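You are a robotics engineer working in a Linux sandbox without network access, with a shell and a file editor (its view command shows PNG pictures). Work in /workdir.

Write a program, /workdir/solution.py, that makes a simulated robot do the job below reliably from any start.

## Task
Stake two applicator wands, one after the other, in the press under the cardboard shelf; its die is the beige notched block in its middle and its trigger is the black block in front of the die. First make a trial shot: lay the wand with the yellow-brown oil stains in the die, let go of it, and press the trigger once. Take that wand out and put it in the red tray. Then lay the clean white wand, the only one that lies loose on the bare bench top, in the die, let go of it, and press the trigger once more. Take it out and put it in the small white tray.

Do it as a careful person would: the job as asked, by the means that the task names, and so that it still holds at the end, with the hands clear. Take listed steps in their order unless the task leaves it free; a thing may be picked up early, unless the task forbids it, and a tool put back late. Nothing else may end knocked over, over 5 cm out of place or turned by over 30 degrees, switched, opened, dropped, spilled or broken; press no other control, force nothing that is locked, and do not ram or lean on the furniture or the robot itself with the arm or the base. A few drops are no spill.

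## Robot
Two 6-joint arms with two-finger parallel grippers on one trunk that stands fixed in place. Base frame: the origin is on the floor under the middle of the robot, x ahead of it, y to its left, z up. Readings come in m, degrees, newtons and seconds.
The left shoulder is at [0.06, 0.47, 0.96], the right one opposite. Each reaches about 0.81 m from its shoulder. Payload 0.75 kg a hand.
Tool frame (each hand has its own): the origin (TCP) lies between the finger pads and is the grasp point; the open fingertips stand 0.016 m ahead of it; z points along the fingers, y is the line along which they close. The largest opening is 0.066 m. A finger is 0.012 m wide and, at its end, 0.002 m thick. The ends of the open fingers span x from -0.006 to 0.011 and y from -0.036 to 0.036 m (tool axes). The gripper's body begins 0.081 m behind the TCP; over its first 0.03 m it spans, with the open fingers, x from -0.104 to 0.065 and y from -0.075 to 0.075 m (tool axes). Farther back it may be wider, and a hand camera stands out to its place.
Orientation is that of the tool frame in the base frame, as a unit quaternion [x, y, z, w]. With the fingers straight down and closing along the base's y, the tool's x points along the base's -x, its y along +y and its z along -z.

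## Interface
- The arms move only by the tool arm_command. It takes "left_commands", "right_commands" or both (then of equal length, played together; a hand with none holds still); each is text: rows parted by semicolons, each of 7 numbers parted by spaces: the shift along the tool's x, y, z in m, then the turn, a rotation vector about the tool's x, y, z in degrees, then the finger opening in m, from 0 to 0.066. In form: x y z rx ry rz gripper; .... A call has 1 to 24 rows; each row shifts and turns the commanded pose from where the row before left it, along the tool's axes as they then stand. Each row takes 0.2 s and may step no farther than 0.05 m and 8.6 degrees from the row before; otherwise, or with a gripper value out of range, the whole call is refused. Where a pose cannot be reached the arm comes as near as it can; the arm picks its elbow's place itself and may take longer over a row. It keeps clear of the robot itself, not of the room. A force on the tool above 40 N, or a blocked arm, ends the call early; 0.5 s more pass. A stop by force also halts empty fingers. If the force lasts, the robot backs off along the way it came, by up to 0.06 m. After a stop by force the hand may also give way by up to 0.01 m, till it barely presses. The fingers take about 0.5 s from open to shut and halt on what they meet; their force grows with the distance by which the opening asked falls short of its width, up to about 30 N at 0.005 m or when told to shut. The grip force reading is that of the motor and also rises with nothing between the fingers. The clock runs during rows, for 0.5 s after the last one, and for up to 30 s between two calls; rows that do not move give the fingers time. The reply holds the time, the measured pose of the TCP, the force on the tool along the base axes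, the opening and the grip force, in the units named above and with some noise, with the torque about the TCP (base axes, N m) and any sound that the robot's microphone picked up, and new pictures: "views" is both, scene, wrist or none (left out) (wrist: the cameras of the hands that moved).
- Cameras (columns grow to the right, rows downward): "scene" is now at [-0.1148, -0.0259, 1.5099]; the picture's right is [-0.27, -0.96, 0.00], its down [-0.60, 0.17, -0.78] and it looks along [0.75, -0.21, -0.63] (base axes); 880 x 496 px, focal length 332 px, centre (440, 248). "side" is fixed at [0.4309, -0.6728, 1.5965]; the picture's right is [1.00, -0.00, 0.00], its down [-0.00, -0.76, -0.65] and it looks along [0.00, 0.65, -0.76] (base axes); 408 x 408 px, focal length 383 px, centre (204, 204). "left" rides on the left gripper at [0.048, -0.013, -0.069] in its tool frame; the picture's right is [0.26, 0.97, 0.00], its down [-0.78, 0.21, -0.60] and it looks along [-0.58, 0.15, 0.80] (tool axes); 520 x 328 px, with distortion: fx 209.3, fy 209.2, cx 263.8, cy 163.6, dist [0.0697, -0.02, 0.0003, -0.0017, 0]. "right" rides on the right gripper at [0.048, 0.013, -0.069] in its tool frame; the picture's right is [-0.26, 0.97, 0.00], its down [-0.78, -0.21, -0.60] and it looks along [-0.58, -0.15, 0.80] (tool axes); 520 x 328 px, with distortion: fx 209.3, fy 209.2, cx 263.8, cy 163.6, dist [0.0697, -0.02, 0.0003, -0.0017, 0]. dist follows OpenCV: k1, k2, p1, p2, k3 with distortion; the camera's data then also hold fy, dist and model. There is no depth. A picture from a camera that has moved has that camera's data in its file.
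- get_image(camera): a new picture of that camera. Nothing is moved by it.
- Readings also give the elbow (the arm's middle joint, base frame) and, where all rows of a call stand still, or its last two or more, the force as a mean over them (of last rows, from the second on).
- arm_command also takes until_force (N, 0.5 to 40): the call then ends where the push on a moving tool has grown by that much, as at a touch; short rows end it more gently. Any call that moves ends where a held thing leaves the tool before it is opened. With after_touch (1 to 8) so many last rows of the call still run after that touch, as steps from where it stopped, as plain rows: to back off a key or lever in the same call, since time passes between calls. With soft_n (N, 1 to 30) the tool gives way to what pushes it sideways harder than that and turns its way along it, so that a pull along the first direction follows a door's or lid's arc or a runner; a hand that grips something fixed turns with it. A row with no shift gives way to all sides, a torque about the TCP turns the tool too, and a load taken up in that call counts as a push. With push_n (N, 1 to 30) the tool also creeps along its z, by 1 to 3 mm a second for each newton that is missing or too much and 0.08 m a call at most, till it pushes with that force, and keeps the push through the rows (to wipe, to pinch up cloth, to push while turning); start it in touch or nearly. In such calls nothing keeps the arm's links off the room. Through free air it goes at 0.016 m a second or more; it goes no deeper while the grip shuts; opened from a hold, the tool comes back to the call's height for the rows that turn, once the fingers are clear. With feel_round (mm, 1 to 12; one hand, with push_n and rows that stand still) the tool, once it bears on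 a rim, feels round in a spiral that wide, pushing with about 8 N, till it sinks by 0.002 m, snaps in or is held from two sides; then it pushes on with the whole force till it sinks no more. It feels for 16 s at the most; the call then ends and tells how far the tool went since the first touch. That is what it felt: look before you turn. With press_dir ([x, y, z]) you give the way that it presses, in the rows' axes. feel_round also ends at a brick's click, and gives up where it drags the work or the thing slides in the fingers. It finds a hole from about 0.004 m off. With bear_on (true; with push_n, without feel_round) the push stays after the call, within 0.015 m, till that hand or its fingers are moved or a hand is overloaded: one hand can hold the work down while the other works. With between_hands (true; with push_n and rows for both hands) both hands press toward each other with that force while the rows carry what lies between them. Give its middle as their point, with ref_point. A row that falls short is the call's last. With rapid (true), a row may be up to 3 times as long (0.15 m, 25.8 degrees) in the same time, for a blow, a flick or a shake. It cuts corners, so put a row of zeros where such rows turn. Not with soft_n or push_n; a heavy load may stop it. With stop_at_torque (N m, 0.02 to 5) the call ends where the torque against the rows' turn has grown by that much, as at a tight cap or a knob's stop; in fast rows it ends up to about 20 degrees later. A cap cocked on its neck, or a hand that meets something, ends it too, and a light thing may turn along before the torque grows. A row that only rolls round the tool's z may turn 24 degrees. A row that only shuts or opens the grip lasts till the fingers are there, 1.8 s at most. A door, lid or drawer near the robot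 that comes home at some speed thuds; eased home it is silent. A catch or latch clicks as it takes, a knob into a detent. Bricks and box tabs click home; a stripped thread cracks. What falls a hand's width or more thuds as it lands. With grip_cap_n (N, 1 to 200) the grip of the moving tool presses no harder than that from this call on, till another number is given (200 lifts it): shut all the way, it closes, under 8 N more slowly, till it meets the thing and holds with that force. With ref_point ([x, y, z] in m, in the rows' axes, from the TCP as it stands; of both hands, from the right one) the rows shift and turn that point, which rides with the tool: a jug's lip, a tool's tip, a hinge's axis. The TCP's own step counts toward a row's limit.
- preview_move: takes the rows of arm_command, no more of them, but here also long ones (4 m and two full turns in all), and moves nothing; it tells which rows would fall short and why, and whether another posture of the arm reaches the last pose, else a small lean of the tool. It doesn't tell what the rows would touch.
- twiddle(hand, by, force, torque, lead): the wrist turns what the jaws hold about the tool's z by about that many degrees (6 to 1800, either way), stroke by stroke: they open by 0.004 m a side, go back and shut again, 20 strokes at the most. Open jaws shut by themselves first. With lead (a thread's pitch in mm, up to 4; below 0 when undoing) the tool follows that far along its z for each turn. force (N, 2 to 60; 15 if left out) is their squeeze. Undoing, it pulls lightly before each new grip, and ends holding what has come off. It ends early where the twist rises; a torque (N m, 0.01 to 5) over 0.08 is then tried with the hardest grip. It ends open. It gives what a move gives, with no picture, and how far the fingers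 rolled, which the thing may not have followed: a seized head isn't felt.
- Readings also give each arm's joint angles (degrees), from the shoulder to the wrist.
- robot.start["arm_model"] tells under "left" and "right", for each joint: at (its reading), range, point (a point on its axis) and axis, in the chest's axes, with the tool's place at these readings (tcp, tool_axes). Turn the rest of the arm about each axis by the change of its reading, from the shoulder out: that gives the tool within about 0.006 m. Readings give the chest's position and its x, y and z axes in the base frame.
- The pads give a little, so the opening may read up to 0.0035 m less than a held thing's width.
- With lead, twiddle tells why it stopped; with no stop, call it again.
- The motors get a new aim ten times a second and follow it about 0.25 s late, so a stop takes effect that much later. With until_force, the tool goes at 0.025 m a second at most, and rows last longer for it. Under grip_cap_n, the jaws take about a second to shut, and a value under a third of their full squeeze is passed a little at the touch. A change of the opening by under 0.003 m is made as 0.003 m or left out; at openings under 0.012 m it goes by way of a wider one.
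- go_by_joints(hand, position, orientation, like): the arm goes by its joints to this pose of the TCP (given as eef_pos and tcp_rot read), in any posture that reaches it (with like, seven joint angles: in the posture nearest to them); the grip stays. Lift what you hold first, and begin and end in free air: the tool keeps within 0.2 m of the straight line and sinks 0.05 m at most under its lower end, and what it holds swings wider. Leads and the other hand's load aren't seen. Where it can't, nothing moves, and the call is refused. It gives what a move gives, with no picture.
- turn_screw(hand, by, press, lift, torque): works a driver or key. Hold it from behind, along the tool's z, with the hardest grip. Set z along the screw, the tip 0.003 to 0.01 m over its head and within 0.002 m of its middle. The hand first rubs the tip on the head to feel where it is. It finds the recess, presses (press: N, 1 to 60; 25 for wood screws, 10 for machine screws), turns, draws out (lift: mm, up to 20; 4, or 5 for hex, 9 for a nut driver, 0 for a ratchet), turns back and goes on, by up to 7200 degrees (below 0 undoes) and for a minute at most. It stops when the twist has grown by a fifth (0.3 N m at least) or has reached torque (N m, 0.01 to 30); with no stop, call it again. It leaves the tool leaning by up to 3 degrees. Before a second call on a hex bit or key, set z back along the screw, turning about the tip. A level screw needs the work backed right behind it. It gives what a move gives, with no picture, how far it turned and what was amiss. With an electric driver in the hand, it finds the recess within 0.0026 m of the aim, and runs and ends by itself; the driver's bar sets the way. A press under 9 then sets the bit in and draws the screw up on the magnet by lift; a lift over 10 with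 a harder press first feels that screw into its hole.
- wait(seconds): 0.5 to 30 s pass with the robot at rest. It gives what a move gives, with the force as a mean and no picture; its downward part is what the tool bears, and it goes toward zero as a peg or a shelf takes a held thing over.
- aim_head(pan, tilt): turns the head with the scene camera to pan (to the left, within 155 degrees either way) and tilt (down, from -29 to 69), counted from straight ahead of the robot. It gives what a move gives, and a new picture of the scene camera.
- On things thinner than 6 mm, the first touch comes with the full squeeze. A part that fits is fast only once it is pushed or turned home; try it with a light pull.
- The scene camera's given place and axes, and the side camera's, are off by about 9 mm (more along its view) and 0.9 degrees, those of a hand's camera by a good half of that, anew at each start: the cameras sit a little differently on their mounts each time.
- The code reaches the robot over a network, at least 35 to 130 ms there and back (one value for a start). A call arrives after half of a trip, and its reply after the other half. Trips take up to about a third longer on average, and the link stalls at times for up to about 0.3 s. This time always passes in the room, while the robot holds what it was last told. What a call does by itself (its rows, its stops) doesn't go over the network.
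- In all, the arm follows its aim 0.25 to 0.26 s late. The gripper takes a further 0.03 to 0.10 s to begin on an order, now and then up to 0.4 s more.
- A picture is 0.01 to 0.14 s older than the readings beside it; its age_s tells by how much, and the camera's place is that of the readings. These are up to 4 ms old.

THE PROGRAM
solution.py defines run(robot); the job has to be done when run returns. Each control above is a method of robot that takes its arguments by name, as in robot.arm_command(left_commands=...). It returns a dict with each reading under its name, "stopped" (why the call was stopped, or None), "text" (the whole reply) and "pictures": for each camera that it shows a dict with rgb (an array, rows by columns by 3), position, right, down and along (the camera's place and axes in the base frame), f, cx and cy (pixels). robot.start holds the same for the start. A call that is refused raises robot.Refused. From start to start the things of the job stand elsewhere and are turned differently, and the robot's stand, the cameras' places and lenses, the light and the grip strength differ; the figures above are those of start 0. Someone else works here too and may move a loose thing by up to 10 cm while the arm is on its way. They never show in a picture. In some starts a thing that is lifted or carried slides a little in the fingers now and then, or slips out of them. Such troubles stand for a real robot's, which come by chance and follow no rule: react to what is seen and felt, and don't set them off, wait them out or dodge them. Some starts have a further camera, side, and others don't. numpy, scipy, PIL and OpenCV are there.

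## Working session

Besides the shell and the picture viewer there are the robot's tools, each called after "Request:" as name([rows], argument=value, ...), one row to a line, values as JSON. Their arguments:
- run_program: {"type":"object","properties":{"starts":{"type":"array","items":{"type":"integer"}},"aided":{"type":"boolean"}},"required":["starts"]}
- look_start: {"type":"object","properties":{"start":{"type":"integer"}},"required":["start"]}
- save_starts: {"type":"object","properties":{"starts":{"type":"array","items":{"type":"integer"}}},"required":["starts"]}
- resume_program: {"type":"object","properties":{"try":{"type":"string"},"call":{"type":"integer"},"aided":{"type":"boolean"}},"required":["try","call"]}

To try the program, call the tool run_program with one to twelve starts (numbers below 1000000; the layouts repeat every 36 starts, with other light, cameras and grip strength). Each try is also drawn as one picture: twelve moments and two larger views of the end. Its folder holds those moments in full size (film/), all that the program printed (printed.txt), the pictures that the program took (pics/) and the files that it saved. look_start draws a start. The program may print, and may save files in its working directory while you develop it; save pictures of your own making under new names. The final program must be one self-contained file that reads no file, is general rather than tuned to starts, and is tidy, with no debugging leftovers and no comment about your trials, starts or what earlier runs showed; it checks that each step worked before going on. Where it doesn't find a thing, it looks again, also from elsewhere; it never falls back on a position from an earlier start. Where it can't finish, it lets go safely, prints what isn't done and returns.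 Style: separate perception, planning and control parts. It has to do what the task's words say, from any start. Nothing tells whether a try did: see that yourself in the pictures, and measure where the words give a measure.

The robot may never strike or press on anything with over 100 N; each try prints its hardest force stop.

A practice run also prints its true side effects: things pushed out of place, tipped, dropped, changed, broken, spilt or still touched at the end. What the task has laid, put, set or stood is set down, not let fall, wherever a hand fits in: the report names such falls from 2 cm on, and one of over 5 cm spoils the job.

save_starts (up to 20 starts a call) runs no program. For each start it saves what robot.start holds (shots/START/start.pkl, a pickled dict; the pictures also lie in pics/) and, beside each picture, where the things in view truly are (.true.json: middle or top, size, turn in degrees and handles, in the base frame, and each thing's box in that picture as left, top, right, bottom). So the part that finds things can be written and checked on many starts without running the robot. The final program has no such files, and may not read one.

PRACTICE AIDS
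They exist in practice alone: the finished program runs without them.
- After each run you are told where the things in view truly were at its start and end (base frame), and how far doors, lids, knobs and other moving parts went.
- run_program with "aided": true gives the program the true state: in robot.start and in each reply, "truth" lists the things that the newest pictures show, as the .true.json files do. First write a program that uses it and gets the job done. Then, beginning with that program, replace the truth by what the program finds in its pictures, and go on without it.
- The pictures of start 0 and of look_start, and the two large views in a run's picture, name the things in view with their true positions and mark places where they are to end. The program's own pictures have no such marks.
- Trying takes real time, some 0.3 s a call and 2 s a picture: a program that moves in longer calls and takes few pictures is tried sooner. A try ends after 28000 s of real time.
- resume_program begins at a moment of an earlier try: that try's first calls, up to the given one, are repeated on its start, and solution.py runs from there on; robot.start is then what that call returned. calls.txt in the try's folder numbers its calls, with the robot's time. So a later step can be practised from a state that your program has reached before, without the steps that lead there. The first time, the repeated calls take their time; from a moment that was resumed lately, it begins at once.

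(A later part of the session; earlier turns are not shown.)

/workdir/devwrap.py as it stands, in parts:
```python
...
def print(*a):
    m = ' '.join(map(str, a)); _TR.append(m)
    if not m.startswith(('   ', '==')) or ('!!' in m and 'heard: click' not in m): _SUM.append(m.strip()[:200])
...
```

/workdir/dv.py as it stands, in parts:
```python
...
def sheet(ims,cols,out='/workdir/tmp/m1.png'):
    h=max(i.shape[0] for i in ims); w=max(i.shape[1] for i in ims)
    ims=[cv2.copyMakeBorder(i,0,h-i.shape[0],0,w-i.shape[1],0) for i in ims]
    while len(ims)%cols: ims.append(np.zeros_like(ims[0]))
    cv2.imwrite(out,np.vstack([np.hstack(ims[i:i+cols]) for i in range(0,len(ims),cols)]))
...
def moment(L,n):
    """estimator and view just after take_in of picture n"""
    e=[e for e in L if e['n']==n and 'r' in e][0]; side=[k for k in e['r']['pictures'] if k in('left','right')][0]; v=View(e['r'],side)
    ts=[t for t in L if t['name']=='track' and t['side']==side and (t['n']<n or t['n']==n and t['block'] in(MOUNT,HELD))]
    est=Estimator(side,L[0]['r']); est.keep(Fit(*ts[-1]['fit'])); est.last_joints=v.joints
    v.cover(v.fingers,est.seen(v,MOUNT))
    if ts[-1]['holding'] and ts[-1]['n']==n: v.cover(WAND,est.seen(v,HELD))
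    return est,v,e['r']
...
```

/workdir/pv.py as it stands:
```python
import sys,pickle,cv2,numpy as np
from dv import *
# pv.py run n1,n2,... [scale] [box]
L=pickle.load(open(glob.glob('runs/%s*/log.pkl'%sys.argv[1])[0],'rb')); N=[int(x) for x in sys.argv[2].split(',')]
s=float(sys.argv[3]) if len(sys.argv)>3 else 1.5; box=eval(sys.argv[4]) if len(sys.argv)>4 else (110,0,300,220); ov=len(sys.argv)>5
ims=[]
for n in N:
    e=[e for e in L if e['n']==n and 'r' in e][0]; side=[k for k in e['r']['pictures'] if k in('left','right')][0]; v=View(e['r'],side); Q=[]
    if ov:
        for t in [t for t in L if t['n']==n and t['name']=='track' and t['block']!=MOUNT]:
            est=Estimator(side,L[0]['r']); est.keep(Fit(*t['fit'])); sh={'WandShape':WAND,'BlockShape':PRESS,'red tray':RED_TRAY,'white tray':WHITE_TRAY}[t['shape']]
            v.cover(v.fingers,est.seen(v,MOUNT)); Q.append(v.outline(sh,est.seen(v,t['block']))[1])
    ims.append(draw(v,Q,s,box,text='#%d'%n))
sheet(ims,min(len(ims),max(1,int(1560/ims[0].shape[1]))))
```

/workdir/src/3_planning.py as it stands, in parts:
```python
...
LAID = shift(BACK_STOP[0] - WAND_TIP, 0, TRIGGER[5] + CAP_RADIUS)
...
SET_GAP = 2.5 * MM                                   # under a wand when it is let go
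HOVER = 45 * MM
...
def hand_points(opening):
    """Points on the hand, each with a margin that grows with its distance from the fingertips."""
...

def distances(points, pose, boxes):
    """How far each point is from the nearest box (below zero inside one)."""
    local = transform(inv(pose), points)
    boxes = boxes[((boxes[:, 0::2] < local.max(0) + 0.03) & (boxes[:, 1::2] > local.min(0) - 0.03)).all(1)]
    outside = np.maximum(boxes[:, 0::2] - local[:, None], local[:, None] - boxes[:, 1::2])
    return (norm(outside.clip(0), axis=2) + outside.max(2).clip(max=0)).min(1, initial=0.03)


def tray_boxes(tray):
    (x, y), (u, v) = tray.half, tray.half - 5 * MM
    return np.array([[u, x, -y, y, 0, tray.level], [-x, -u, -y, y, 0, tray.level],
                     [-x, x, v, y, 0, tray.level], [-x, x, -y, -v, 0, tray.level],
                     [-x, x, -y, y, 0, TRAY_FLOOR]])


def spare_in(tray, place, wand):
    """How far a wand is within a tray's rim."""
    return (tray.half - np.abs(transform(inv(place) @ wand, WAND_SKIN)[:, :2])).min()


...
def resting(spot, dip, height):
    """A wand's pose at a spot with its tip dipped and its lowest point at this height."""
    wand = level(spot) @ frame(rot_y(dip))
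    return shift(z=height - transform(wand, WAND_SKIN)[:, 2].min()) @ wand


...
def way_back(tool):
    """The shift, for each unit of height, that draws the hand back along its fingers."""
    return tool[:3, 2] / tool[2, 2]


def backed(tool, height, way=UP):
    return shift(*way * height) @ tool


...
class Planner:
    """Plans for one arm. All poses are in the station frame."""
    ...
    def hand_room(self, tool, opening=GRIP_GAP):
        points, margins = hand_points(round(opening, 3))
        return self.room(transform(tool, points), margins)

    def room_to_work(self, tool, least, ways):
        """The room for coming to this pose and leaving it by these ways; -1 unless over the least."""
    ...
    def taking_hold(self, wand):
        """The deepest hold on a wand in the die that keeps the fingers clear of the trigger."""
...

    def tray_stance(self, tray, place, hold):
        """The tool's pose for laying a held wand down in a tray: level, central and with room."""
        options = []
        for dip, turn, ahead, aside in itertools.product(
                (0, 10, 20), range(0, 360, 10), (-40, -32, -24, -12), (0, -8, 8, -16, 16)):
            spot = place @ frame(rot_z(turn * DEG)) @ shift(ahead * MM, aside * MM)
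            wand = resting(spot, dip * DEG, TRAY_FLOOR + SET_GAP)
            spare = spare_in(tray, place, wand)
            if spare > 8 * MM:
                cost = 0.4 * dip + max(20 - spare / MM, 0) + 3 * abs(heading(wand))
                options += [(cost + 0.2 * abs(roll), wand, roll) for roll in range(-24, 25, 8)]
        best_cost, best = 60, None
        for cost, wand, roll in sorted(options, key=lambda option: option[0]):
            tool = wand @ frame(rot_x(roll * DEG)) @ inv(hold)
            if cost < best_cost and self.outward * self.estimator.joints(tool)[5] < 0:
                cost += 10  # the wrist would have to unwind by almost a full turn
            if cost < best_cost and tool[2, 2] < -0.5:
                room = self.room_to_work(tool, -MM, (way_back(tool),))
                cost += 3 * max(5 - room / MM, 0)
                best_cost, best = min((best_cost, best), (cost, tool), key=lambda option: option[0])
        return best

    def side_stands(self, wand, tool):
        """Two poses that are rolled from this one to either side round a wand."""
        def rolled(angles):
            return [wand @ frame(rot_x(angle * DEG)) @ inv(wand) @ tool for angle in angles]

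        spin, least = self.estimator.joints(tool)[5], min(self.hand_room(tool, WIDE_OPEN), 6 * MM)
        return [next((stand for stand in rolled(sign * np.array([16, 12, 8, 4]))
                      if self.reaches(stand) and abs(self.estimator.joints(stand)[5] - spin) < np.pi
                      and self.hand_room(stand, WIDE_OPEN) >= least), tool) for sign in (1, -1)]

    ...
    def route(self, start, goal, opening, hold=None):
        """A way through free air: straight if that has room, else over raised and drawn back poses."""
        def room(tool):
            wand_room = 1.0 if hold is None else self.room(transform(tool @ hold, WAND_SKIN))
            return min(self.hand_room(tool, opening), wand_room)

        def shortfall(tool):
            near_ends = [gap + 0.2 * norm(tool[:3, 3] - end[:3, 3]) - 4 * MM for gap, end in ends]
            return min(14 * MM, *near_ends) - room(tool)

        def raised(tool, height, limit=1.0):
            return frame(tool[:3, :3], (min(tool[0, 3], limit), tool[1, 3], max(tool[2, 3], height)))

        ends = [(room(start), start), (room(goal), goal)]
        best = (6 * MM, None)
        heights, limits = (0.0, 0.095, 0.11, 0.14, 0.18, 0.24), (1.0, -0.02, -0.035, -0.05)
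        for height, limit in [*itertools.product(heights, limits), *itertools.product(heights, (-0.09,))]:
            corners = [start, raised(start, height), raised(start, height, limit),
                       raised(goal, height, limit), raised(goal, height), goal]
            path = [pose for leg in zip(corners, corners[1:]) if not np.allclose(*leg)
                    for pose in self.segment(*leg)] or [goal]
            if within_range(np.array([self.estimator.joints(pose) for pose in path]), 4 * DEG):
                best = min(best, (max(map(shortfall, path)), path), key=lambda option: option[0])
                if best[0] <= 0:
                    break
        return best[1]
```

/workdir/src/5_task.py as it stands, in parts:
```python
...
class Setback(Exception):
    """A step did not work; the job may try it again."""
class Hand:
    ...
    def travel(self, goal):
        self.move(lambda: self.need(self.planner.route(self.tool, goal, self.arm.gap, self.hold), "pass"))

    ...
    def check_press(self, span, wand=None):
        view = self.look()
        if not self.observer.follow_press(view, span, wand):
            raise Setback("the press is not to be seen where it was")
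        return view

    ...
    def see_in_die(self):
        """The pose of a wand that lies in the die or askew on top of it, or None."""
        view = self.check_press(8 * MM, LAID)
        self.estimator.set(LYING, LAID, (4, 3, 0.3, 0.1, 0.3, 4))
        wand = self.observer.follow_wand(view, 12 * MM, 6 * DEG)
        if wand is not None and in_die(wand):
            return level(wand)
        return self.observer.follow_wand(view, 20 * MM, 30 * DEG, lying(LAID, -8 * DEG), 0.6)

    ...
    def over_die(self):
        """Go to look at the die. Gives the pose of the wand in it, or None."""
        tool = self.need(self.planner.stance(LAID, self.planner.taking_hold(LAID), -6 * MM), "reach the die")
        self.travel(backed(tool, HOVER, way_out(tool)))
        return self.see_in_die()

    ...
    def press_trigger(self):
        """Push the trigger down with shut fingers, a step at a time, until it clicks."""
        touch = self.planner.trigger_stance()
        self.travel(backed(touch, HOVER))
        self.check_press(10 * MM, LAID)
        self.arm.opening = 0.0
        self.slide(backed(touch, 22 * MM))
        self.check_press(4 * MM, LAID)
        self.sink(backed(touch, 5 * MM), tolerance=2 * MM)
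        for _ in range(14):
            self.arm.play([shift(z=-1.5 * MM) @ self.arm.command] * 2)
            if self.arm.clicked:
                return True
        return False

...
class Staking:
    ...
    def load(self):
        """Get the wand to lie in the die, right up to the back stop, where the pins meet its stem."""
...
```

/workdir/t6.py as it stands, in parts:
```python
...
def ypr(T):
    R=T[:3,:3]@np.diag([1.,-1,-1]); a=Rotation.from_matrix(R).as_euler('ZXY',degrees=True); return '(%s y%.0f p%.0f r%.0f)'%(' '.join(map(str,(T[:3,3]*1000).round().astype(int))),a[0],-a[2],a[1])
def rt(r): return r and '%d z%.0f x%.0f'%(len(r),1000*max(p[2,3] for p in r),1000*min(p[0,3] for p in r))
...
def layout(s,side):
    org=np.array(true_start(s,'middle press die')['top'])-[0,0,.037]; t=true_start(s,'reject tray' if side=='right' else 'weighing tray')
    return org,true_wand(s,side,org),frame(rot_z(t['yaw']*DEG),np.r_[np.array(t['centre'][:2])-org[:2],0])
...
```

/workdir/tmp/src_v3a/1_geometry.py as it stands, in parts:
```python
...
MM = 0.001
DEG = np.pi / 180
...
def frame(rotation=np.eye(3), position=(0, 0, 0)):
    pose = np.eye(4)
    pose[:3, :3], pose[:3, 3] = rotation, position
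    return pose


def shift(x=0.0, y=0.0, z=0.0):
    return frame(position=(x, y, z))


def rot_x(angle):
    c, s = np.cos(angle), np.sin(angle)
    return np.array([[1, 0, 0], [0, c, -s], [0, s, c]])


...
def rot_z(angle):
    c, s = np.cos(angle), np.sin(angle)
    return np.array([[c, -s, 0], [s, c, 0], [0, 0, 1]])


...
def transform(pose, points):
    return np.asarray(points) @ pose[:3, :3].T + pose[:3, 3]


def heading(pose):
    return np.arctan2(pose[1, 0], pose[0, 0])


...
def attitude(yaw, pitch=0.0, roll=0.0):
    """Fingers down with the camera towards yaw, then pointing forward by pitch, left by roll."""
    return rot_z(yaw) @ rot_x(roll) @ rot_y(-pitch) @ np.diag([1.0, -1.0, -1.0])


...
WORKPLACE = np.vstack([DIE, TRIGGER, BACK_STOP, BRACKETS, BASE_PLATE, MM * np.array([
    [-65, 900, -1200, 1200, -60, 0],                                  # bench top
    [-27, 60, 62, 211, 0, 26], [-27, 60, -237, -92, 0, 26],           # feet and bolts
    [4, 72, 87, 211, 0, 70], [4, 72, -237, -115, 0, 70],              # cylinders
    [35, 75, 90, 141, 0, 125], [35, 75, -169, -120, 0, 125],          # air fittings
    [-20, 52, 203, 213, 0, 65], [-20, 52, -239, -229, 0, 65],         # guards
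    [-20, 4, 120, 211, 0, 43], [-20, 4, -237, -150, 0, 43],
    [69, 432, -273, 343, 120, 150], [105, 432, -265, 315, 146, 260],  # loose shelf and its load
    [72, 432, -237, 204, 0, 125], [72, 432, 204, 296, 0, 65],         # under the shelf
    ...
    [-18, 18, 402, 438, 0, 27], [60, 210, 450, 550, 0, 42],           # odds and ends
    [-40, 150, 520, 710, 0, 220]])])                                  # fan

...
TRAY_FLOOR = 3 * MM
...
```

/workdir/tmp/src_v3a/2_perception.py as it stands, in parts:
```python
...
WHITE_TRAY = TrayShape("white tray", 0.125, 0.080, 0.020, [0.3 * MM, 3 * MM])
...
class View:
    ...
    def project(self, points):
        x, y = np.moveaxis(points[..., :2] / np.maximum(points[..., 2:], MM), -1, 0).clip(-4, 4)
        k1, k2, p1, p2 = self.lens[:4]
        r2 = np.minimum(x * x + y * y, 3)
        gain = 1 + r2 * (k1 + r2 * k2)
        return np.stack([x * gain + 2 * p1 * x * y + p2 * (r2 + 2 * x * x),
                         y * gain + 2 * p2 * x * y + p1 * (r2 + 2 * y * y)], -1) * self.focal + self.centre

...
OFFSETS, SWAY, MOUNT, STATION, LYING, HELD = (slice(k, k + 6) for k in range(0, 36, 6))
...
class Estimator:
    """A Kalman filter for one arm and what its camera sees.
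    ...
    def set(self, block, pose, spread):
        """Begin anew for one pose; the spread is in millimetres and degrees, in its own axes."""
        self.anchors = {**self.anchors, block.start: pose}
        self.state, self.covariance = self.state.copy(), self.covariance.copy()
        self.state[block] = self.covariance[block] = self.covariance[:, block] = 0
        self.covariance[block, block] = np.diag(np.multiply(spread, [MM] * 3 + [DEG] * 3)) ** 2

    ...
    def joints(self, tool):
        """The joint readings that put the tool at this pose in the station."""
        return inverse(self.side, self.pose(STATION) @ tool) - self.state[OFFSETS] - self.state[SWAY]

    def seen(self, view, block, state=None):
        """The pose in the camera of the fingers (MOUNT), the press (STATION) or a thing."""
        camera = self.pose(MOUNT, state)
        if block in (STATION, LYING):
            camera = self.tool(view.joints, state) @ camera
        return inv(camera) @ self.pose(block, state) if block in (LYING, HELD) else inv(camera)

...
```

```bash
cd /workdir; python3 - <<'EOF'
p='src/3_planning.py'; s=open(p).read()
a=s.index('    def tray_stance'); b=s.index('    def side_stands')
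s=s[:a]+'''    def tray_stance(self, tray, place, hold):
        """The tool's pose for laying a held wand down in a tray: low, level, central and with room."""
        options = []
        for dip, turn, ahead, aside in itertools.product(
                (0, 10, 20), range(0, 360, 10), (-40, -32, -24, -12), (0, -8, 8, -16, 16)):
            spot = place @ frame(rot_z(turn * DEG)) @ shift(ahead * MM, aside * MM)
            wand = resting(spot, dip * DEG, TRAY_FLOOR + SET_GAP)
            spare = spare_in(tray, place, wand)
            if spare > 8 * MM:
                cost = 0.4 * dip + max(20 - spare / MM, 0) + 3 * abs(heading(wand))
                options += [(cost + 0.2 * abs(roll) + lift, wand, roll, lift)
                            for roll in range(-24, 25, 8) for lift in ((0, 9) if dip == 0 else (0,))]
        best_cost, best = 60, None
        for cost, wand, roll, lift in sorted(options, key=lambda option: option[0]):
            if cost > best_cost:
                break
            tool = backed(wand @ frame(rot_x(roll * DEG)) @ inv(hold), lift * MM)
            cost += 10 * (self.outward * self.estimator.joints(tool)[5] < 0)  # the wrist must unwind
            least = max(5 - (best_cost - cost) / 3, -1)
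            room = self.room_to_work(tool, least * MM, (way_back(tool),)) if least < 5 and tool[2, 2] < -0.5 else -1
            if room > -1:
                best_cost, best = cost + 3 * max(5 - room / MM, 0), tool
        return best

'''+s[b:]
open(p,'w').write(s)
p='src/1_geometry.py'; s=open(p).read()
s=s.replace("[69, 432, -273, 343, 120, 150]","[70, 432, -270, 340, 121, 150]")
open(p,'w').write(s)
EOF
./mk.sh; (python3 t6.py "[0,4,14,18,22]" > tmp/o4.txt & python3 t6.py "[28,34,33,11,13]"; wait; cat tmp/o4.txt) | sed 's/pick.*room[-0-9.]*\/[-0-9.]* //'
```

```text
1539 solution.py
 28 r tt0.6 tray (58 -434 28 y-1 p25 r0) sp-163 room9.2 spare35 [27 z110 x-50] t2.4
BAD 28 l tt4.8 tray (123 389 33 y-26 p35 r0) sp-115 room0.0 spare12 [None] t11.3
 34 r tt8.7 tray (143 -341 23 y109 p35 r-8) sp57 room4.9 spare25 [34 z110 x-90] t10.4
 34 l tt2.7 tray (92 382 32 y-17 p35 r-8) sp-123 room5.6 spare17 [42 z140 x-35] t7.2
 33 r tt0.4 tray (120 -364 25 y3 p35 r0) sp-128 room5.0 spare25 [25 z101 x-50] t2.3
 33 l tt1.2 tray (82 382 24 y-20 p35 r0) sp-92 room4.2 spare17 [39 z140 x-35] t9.2
 11 r tt2.9 tray (47 -351 40 y-6 p15 r0) sp-167 room5.9 spare17 [22 z110 x-50] t5.3
 11 l tt0.3 tray (75 385 27 y-10 p35 r0) sp148 room4.3 spare19 [24 z101 x-50] t6.2
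 13 r tt2.4 tray (53 -316 28 y-1 p25 r0) sp-163 room3.2 spare30 [22 z110 x-50] t4.8
 13 l tt0.3 tray (75 385 27 y-10 p35 r0) sp148 room4.3 spare19 [24 z101 x-50] t6.7
 0 r tt11.8 tray (131 -337 40 y99 p15 r0) sp80 room7.8 spare21 [38 z140 x-50] t14.5
 0 l tt0.8 tray (74 378 24 y-0 p35 r0) sp99 room1.3 spare20 [24 z100 x-50] t8.9
 4 r tt0.7 tray (87 -398 25 y-36 p35 r0) sp-81 room3.9 spare27 [26 z110 x-50] t2.3
 4 l tt4.4 tray (99 379 32 y-20 p35 r-8) sp-105 room2.7 spare17 [38 z140 x-35] t10.3
 14 r tt1.0 tray (109 -389 40 y-6 p15 r0) sp-166 room7.7 spare19 [26 z110 x-50] t2.6
 14 l tt3.3 tray (97 387 33 y-26 p35 r0) sp-120 room2.5 spare17 [42 z140 x-35] t8.7
 18 r tt0.8 tray (75 -404 28 y-40 p25 r0) sp-98 room8.9 spare21 [26 z110 x-50] t2.0
 18 l tt2.7 tray (74 372 32 y-19 p35 r-8) sp-103 room6.5 spare17 [39 z140 x-35] t7.8
 22 r tt6.4 tray (79 -329 24 y103 p35 r0) sp67 room6.9 spare22 [33 z100 x-90] t9.0
 22 l tt0.8 tray (74 378 26 y-0 p35 r0) sp127 room1.0 spare20 [23 z102 x-50] t6.5
```

```bash
cd /workdir; cat > t31.py <<'EOF'
from t6 import *
s=int(sys.argv[1]); side='left'; tray=WHITE_TRAY
org,W,place=layout(s,side)
est=Estimator(side,st); est.set(STATION,shift(*org),(1,)*6); P=Planner(est); P.obstacles['tray']=(place,tray_boxes(tray))
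hold=P.taking_hold(LAID); T=P.tray_stance(tray,place,hold); G=backed(T,HOVER,way_back(T)); print(ypr(G),P.hand_room(G,.018))
def lim(tool):
    pts,mar=hand_points(.018); Q=transform(tool,pts); d=[(distances(Q,np.eye(4),b[None])-mar).min()*1000 for b in WORKPLACE]; k=np.argmin(d)
    return (WORKPLACE[k]*1000).round().astype(int)[:4].tolist(),round(d[k],1)
for h in np.arange(0,.17,.02): print('up',ypr(backed(G,h)),lim(backed(G,h)),'back',ypr(backed(G,h,way_back(G))),lim(backed(G,h,way_back(G))), 'x',lim(shift(-h)@G))
S=frame(attitude(15*DEG,38*DEG),(.04,.39,.2)); t0=time.time(); print(rt(P.route(S,G,.018,hold)),time.time()-t0)
EOF
python3 t31.py 28
```

```text
(95 403 78 y-26 p35 r0) 0.003037707143086179
up (95 403 78 y-26 p35 r0) ([-40, 150, 520, 710], np.float64(3.0)) back (95 403 78 y-26 p35 r0) ([-40, 150, 520, 710], np.float64(3.0)) x ([-40, 150, 520, 710], np.float64(3.0))
up (95 403 98 y-26 p35 r0) ([-40, 150, 520, 710], np.float64(3.5)) back (82 409 98 y-26 p35 r0) ([-40, 150, 520, 710], np.float64(0.6)) x ([-40, 150, 520, 710], np.float64(4.8))
up (95 403 118 y-26 p35 r0) ([-40, 150, 520, 710], np.float64(3.5)) back (70 415 118 y-26 p35 r0) ([-40, 150, 520, 710], np.float64(-5.5)) x ([-40, 150, 520, 710], np.float64(6.8))
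up (95 403 138 y-26 p35 r0) ([-40, 150, 520, 710], np.float64(3.5)) back (57 422 138 y-26 p35 r0) ([-40, 150, 520, 710], np.float64(-11.6)) x ([-40, 150, 520, 710], np.float64(6.8))
up (95 403 158 y-26 p35 r0) ([-40, 150, 520, 710], np.float64(3.5)) back (45 428 158 y-26 p35 r0) ([-40, 150, 520, 710], np.float64(-9.9)) x ([-40, 150, 520, 710], np.float64(6.8))
up (95 403 178 y-26 p35 r0) ([-40, 150, 520, 710], np.float64(3.9)) back (32 434 178 y-26 p35 r0) ([-40, 150, 520, 710], np.float64(3.0)) x ([-40, 150, 520, 710], np.float64(6.8))
up (95 403 198 y-26 p35 r0) ([-40, 150, 520, 710], np.float64(5.7)) back (20 440 198 y-26 p35 r0) ([17, 35, 4, 24], np.float64(10.1)) x ([17, 35, 4, 24], np.float64(10.1))
up (95 403 218 y-26 p35 r0) ([17, 35, 4, 24], np.float64(10.1)) back (7 446 218 y-26 p35 r0) ([17, 35, 4, 24], np.float64(10.1)) x ([17, 35, 4, 24], np.float64(10.1))
up (95 403 238 y-26 p35 r0) ([17, 35, 4, 24], np.float64(10.1)) back (-6 452 238 y-26 p35 r0) ([17, 35, 4, 24], np.float64(10.1)) x ([17, 35, 4, 24], np.float64(10.1))
None 0.8225531578063965
```

```bash
cd /workdir; cat > t32.py <<'EOF'
from t6 import *
import collections
A=collections.defaultdict(list)
for s in range(36):
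    org=layout(s,'left')[0]; seen=set()
    for f in glob.glob('/workdir/shots/%d/pics/*.true.json'%s):
        for t in json.load(open(f))['things']:
            if t['name'] in seen: continue
            seen.add(t['name']); c=np.array(t.get('centre',t.get('top')))-org
            A[t['name']].append((tuple((c*1000/4).round().astype(int).__mul__(4).tolist()),tuple((np.array(t.get('size',[0]))*1000).round().astype(int).tolist()),round(t.get('yaw',0)/3)*3,'centre' in t))
for k,v in A.items():
    C=collections.Counter(v)
    if abs(v[0][0][1])>230: print(k,len(v),len(C),C.most_common(2))
EOF
python3 t32.py
```

```text
oil-stained wand 36 1 [(((-20, -304, 8), (18, 18, 54), 0, True), 36)]
reject tray 36 36 [(((108, -304, 16), (150, 110, 35), 159, True), 1), (((172, -436, 16), (150, 110, 35), -9, True), 1)]
applicator wand 36 2 [(((12, 308, 8), (18, 18, 54), -72, True), 24), (((8, 308, 8), (18, 18, 54), -72, True), 12)]
weighing tray 36 6 [(((116, 376, 12), (125, 80, 20), 0, True), 31), (((136, 364, 12), (125, 80, 20), 180, True), 1)]
flocked tip 31 2 [(((-24, 296, 8), (6, 5, 28), -72, True), 24), (((-20, -340, 8), (6, 5, 28), 0, True), 7)]
masking tape roll 30 1 [(((120, 252, 52), (87, 85, 18), -21, True), 30)]
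wide tape roll 29 1 [(((120, 248, 24), (92, 90, 44), -69, True), 29)]
square bottle cap 18 1 [(((0, 420, 12), (31, 27, 26), -42, True), 18)]
middle press air lever 1 1 [(((252, -324, 44), (0,), 0, True), 1)]
```

```bash
cd /workdir; python3 pv.py 018_start4 296,301 1.5 "(0,0,520,328)"
```

```text
(no output)
```

View /workdir/tmp/m1.png

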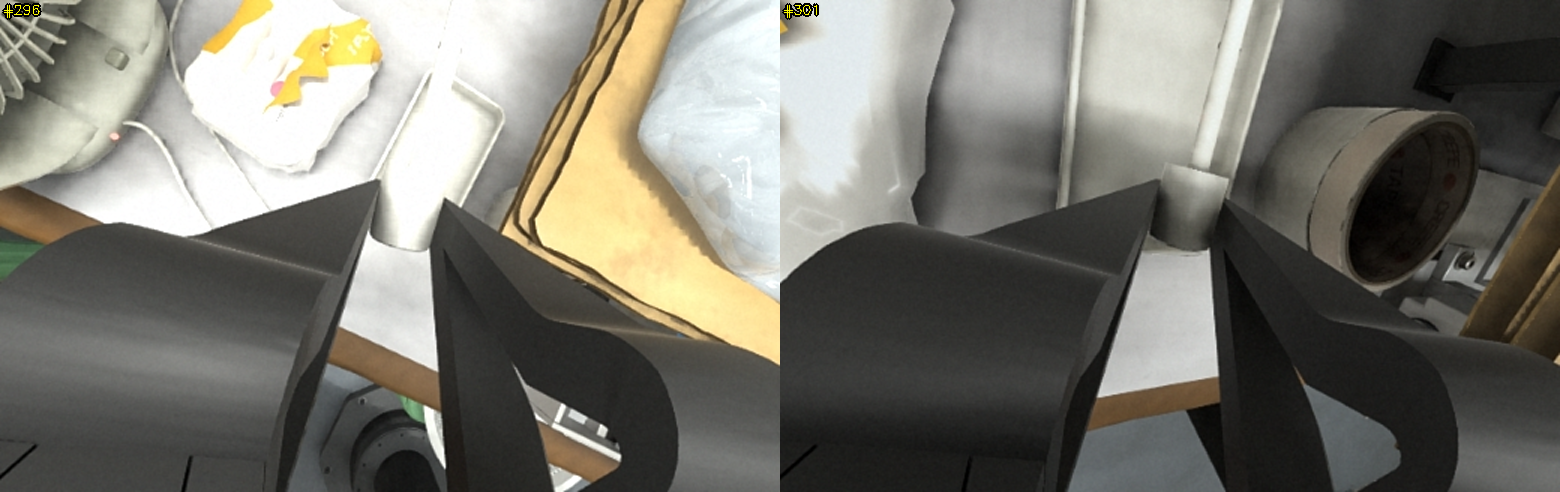

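```bash
cd /workdir; cat > t33.py <<'EOF'
from t6 import *
B=eval(sys.argv[1])*MM
def boxes(im,pr,s):
    for b,col in zip(B,[(0,0,255),(0,200,0),(255,100,0),(255,0,255),(0,200,255)]*2):
        C=np.array(list(itertools.product(*b.reshape(3,2))))
        for i in range(8):
            for k in (1,2,4):
                if not i&k: cv2.polylines(im,[(pr(np.linspace(C[i],C[i|k],12))*s).round().astype(np.int32)],False,col,1,cv2.LINE_AA)
ims=[]
D=pickle.load(open('runs/019_start1/hand.pkl','rb')); 
for p,org,box in [(D[2][1],layout(1,'left')[0],(130,60,260,220))]+[(pickle.load(open('shots/%d/start.pkl'%s,'rb'))['pictures']['scene'],layout(s,'left')[0],(0,60,260,220)) for s in (11,13)]:
    R=np.array([p['right'],p['down'],p['along']]); c=np.array(p['position']); s=2
    def pr(P):
        q=(P+org-c)@R.T
        return q[:,:2]/q[:,2:]*p['f']+(p['cx'],p['cy'])
    im=cv2.resize(np.asarray(p['rgb'])[:,:,::-1].copy(),None,fx=s,fy=s,interpolation=cv2.INTER_CUBIC); boxes(im,pr,s)
    m=(pr(np.array([[.05,.55,.1]]))[0]*s).astype(int); ims.append(im[max(m[1]-220,0):m[1]+220,max(m[0]-260,0):m[0]+260].copy())
L=pickle.load(open('runs/018_start4/log.pkl','rb'))
for n in (296,257,261):
    try: est,v,r=moment(L,n)
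    except Exception as e: print(n,e); continue
    im=cv2.resize(v.rgb[:,:,::-1].copy(),None,fx=1,fy=1); boxes(im,lambda P:v.project(transform(est.seen(v,STATION),P)),1); ims.append(im)
sheet(ims,3)
EOF
grep -n "travel" runs/018_start4/trace.txt | sed -n 28,60p | cut -c1-100 | grep -E " (4[3-9][0-9]|2[0-9][0-9])\." | head; python3 t33.py "np.array([[-40,150,520,710,0,220],[60,210,450,550,0,42],[72,432,-265,335,125,146]])"
```

```text
205:   #201 travel(1) ([-150.  300.  250.] y10 p20 r0) err [ 1.  -2.3  6.5] rot 1.3 e114
215:   #215 travel(1) ([-150. -300.  250.] y-10 p20 r-0) err [-0.6  2.3  4.9] rot 1.1 e100
235:   #229 travel(1) ([ 40. 390. 200.] y15 p38 r0) err [-1.5 -1.7 -2.4] rot 1.0 e103
240:   #231 travel(1) ([ 60. 460. 240.] y25 p38 r0) err [-2.  -1.3 -3. ] rot 1.2 e93
276:   #261 travel(1) ([ 40. 390. 200.] y15 p38 r0) err [-1.5  0.1 -2.8] rot 0.8 e103
281:   #263 travel(1) ([ 60. 460. 240.] y25 p38 r0) err [-1.8 -0.9 -3.7] rot 0.9 e94
319:   #295 travel(1) ([ 40. 390. 200.] y15 p38 r0) err [-0.5 -0.6 -2.8] rot 0.9 e103
336:   #312 travel(1) ([-150. -300.  250.] y-10 p20 r-0) err [-0.7  2.5  5.6] rot 0.9 e100
339:   #318 travel(4) ([-150.  300.  250.] y10 p20 r0) err [-0.2  1.   5.4] rot 1.1 e115
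261 list index out of range
```

View /workdir/tmp/m1.png

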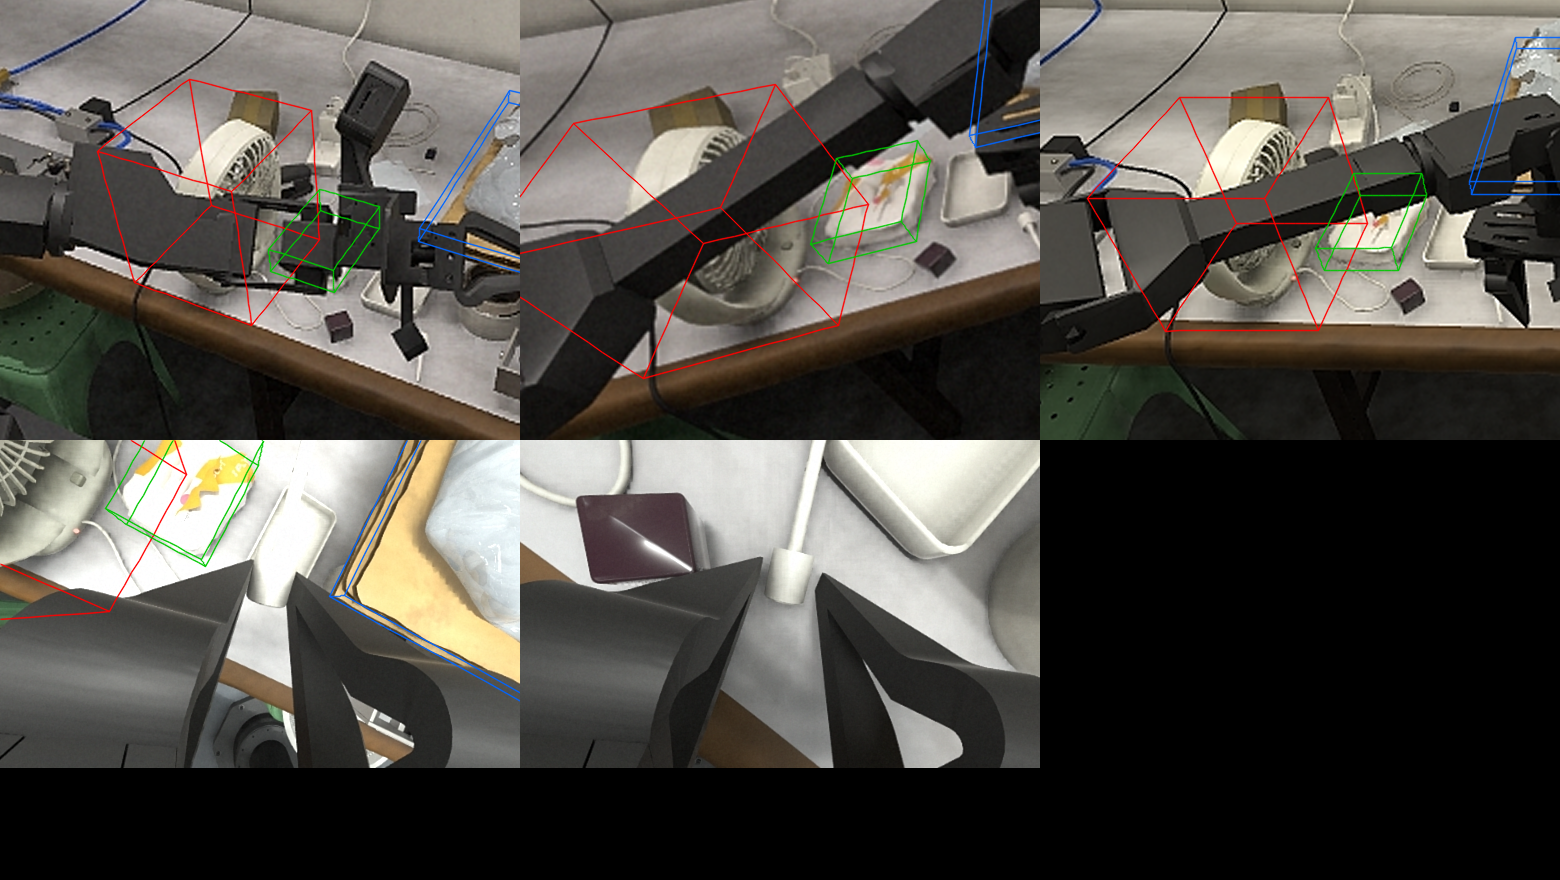

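```bash
cd /workdir; python3 t33.py "np.array([[-30,125,550,700,0,190]])" >/dev/null; python3 - <<'EOF'
import cv2
im=cv2.imread('tmp/m1.png'); cv2.imwrite('tmp/m1.png',cv2.resize(im[:780],None,fx=.7,fy=.7))
p='src/1_geometry.py'; s=open(p).read()
s=s.replace("[-40, 150, 520, 710, 0, 220]])])  ","[-30, 125, 550, 700, 0, 190]])])  ")
open(p,'w').write(s)
p='src/3_planning.py'; s=open(p).read()
s=s.replace('''def distances(points, pose, boxes):
    """How far each point is from the nearest box (below zero inside one)."""
    local = transform(inv(pose), points)
    boxes = boxes[((boxes[:, 0::2] < local.max(0) + 0.03) & (boxes[:, 1::2] > local.min(0) - 0.03)).all(1)]''','''def distances(points, pose, boxes, most=40 * MM):
    """How far each point is from the nearest box (below zero inside one)."""
    local = transform(inv(pose), points)
    boxes = boxes[((boxes[:, 0::2] < local.max(0) + most) & (boxes[:, 1::2] > local.min(0) - most)).all(1)]''').replace("min(1, initial=0.03)","min(1, initial=most)")
open(p,'w').write(s)
EOF
./mk.sh; (python3 t6.py "[0,4,14,18]" > tmp/o4.txt & python3 t6.py "[28,34,33,11]"; wait; cat tmp/o4.txt) | sed 's/pick.*room[-0-9.]*\/[-0-9.]* //'
```

```text
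1539 solution.py
 28 r tt0.4 tray (58 -434 28 y-1 p25 r0) sp-163 room9.2 spare35 [30 z180 x-23] t1.3
 28 l tt3.1 tray (134 389 40 y-7 p13 r-22) sp-158 room3.5 spare16 [47 z140 x-50] t6.7
 34 r tt7.2 tray (143 -341 23 y109 p35 r-8) sp57 room4.9 spare25 [34 z110 x-90] t8.6
 34 l tt3.0 tray (92 382 32 y-17 p35 r-8) sp-123 room5.6 spare17 [43 z140 x-50] t7.8
 33 r tt0.1 tray (120 -364 25 y3 p35 r0) sp-128 room5.0 spare25 [29 z180 x-23] t1.3
 33 l tt0.9 tray (82 382 24 y-20 p35 r0) sp-92 room4.2 spare17 [41 z140 x-50] t6.3
 11 r tt1.8 tray (47 -351 40 y-6 p15 r0) sp-167 room5.9 spare17 [25 z180 x-23] t2.6
 11 l tt0.2 tray (75 385 27 y-10 p35 r0) sp148 room4.3 spare19 [28 z180 x-23] t3.4
 0 r tt9.4 tray (131 -337 40 y99 p15 r0) sp80 room7.8 spare21 [38 z140 x-50] t10.7
 0 l tt0.8 tray (74 378 24 y-0 p35 r0) sp99 room1.3 spare20 [28 z180 x-23] t7.4
 4 r tt0.9 tray (87 -398 25 y-36 p35 r0) sp-81 room3.9 spare27 [29 z180 x-23] t2.7
 4 l tt2.8 tray (99 378 32 y-30 p35 r-8) sp-99 room3.8 spare15 [38 z140 x-50] t6.7
 14 r tt0.8 tray (109 -389 40 y-6 p15 r0) sp-166 room7.7 spare19 [29 z180 x-23] t1.6
 14 l tt2.2 tray (104 384 32 y-26 p35 r-8) sp-115 room4.0 spare20 [42 z140 x-50] t5.6
 18 r tt0.8 tray (75 -404 28 y-40 p25 r0) sp-98 room8.9 spare21 [29 z180 x-23] t1.7
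 18 l tt2.2 tray (74 372 32 y-19 p35 r-8) sp-103 room6.5 spare17 [40 z140 x-50] t6.0
```

View /workdir/tmp/m1.png

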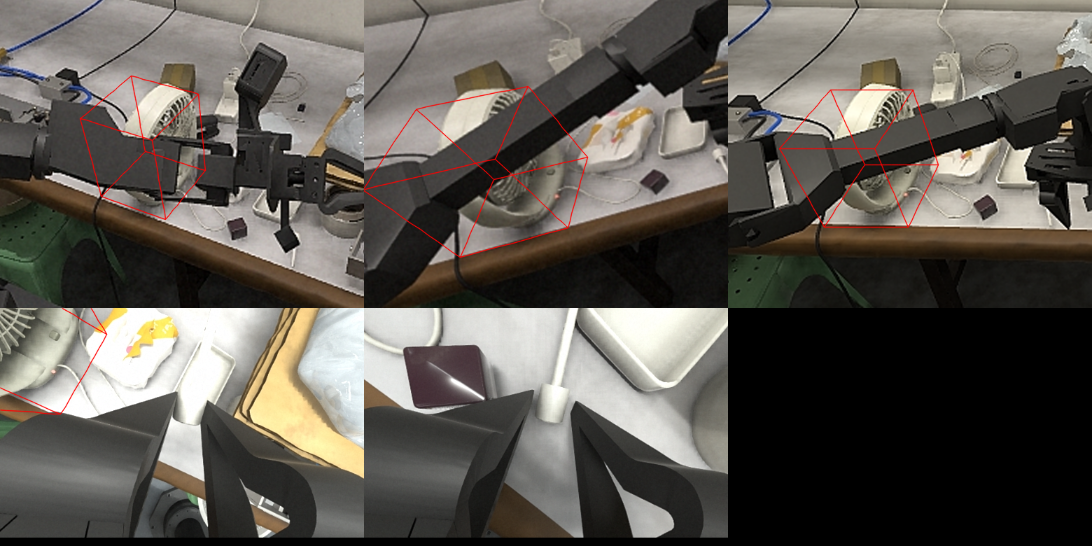

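```bash
cd /workdir; python3 - <<'EOF'
p='src/3_planning.py'; s=open(p).read()
s=s.replace('''        def shortfall(tool):
            near_ends = [gap + 0.2 * norm(tool[:3, 3] - end[:3, 3]) - 4 * MM for gap, end in ends]
            return min(14 * MM, *near_ends) - room(tool)
''','''        def shortfall(tool):
            wanted = min(12 * MM, *(gap + 0.2 * norm(tool[:3, 3] - end[:3, 3]) - 4 * MM for gap, end in ends))
            return (wanted - room(tool)) / max(wanted, 6 * MM)
''').replace("        best = (6 * MM, None)\n","        best = (1.0, None)\n")
open(p,'w').write(s)
p='src/5_task.py'; s=open(p).read()
s=s.replace('''        self.travel(backed(touch, HOVER))
        self.check_press(10 * MM, LAID)
''','''        self.travel(backed(touch, HOVER))
        if self.see_in_die() is None:
            if self.over_die() is None:
                raise Setback("the wand is gone from the die")
            self.travel(backed(touch, HOVER))
''').replace("view = self.check_press(8 * MM, LAID)","view = self.check_press(10 * MM, LAID)")
open(p,'w').write(s)
EOF
./mk.sh; python3 t6.py "[0,28,11]"
```

```text
1542 solution.py
 0 r pick (-20 -282 20 y-90 p10 r0) set (-20 -344 23 y-15 p10 r0) cap-15 h-15 d-0 [11 z68 x-20] die (-22 0 58 y-0 p33 r0) e62 [25 z140 x-50] room4.4/4.4 tt6.7 tray (131 -337 40 y99 p15 r0) sp80 room7.8 spare21 [38 z140 x-50] t7.6
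 0 l pick (20 313 20 y19 p20 r-2) set (-12 334 25 y-136 p10 r6) cap-15 h45 d-10 [30 z95 x-50] die (-22 1 58 y0 p33 r-6) e36 [20 z110 x-50] room3.1/3.1 tt0.4 tray (74 378 24 y-0 p35 r0) sp99 room1.3 spare20 [28 z140 x-50] t4.8
 28 r pick (-20 -282 20 y-90 p10 r0) set (-20 -285 23 y-0 p10 r0) cap-15 h0 d-0 [12 z68 x-20] die (-22 0 58 y-0 p33 r0) e45 [22 z140 x-50] room4.4/4.4 tt0.3 tray (58 -434 28 y-1 p25 r0) sp-163 room9.2 spare35 [27 z110 x-50] t0.9
 28 l pick (19 313 20 y19 p20 r-2) set (12 347 27 y-152 p-0 r6) cap10 h30 d-20 [24 z72 x-35] die (-22 0 58 y-0 p33 r0) e50 [25 z140 x-50] room4.4/4.4 tt2.6 tray (134 389 40 y-7 p13 r-22) sp-158 room3.5 spare16 [47 z140 x-50] t5.4
 11 r pick (-20 -282 20 y-90 p10 r0) set (-10 -433 23 y-30 p10 r2) cap-5 h-30 d-0 [11 z68 x-19] die (-22 0 58 y-0 p33 r0) e65 [28 z140 x-50] room4.4/4.4 tt1.6 tray (47 -351 40 y-6 p15 r0) sp-167 room5.9 spare17 [25 z140 x-50] t2.3
 11 l pick (20 313 20 y19 p20 r-2) set (-12 334 25 y-136 p10 r6) cap-15 h45 d-10 [31 z95 x-50] die (-22 5 58 y1 p33 r-30) e28 [20 z110 x-50] room0.2/0.2 tt0.1 tray (75 385 27 y-10 p35 r0) sp148 room4.3 spare19 [27 z140 x-50] t3.1
```

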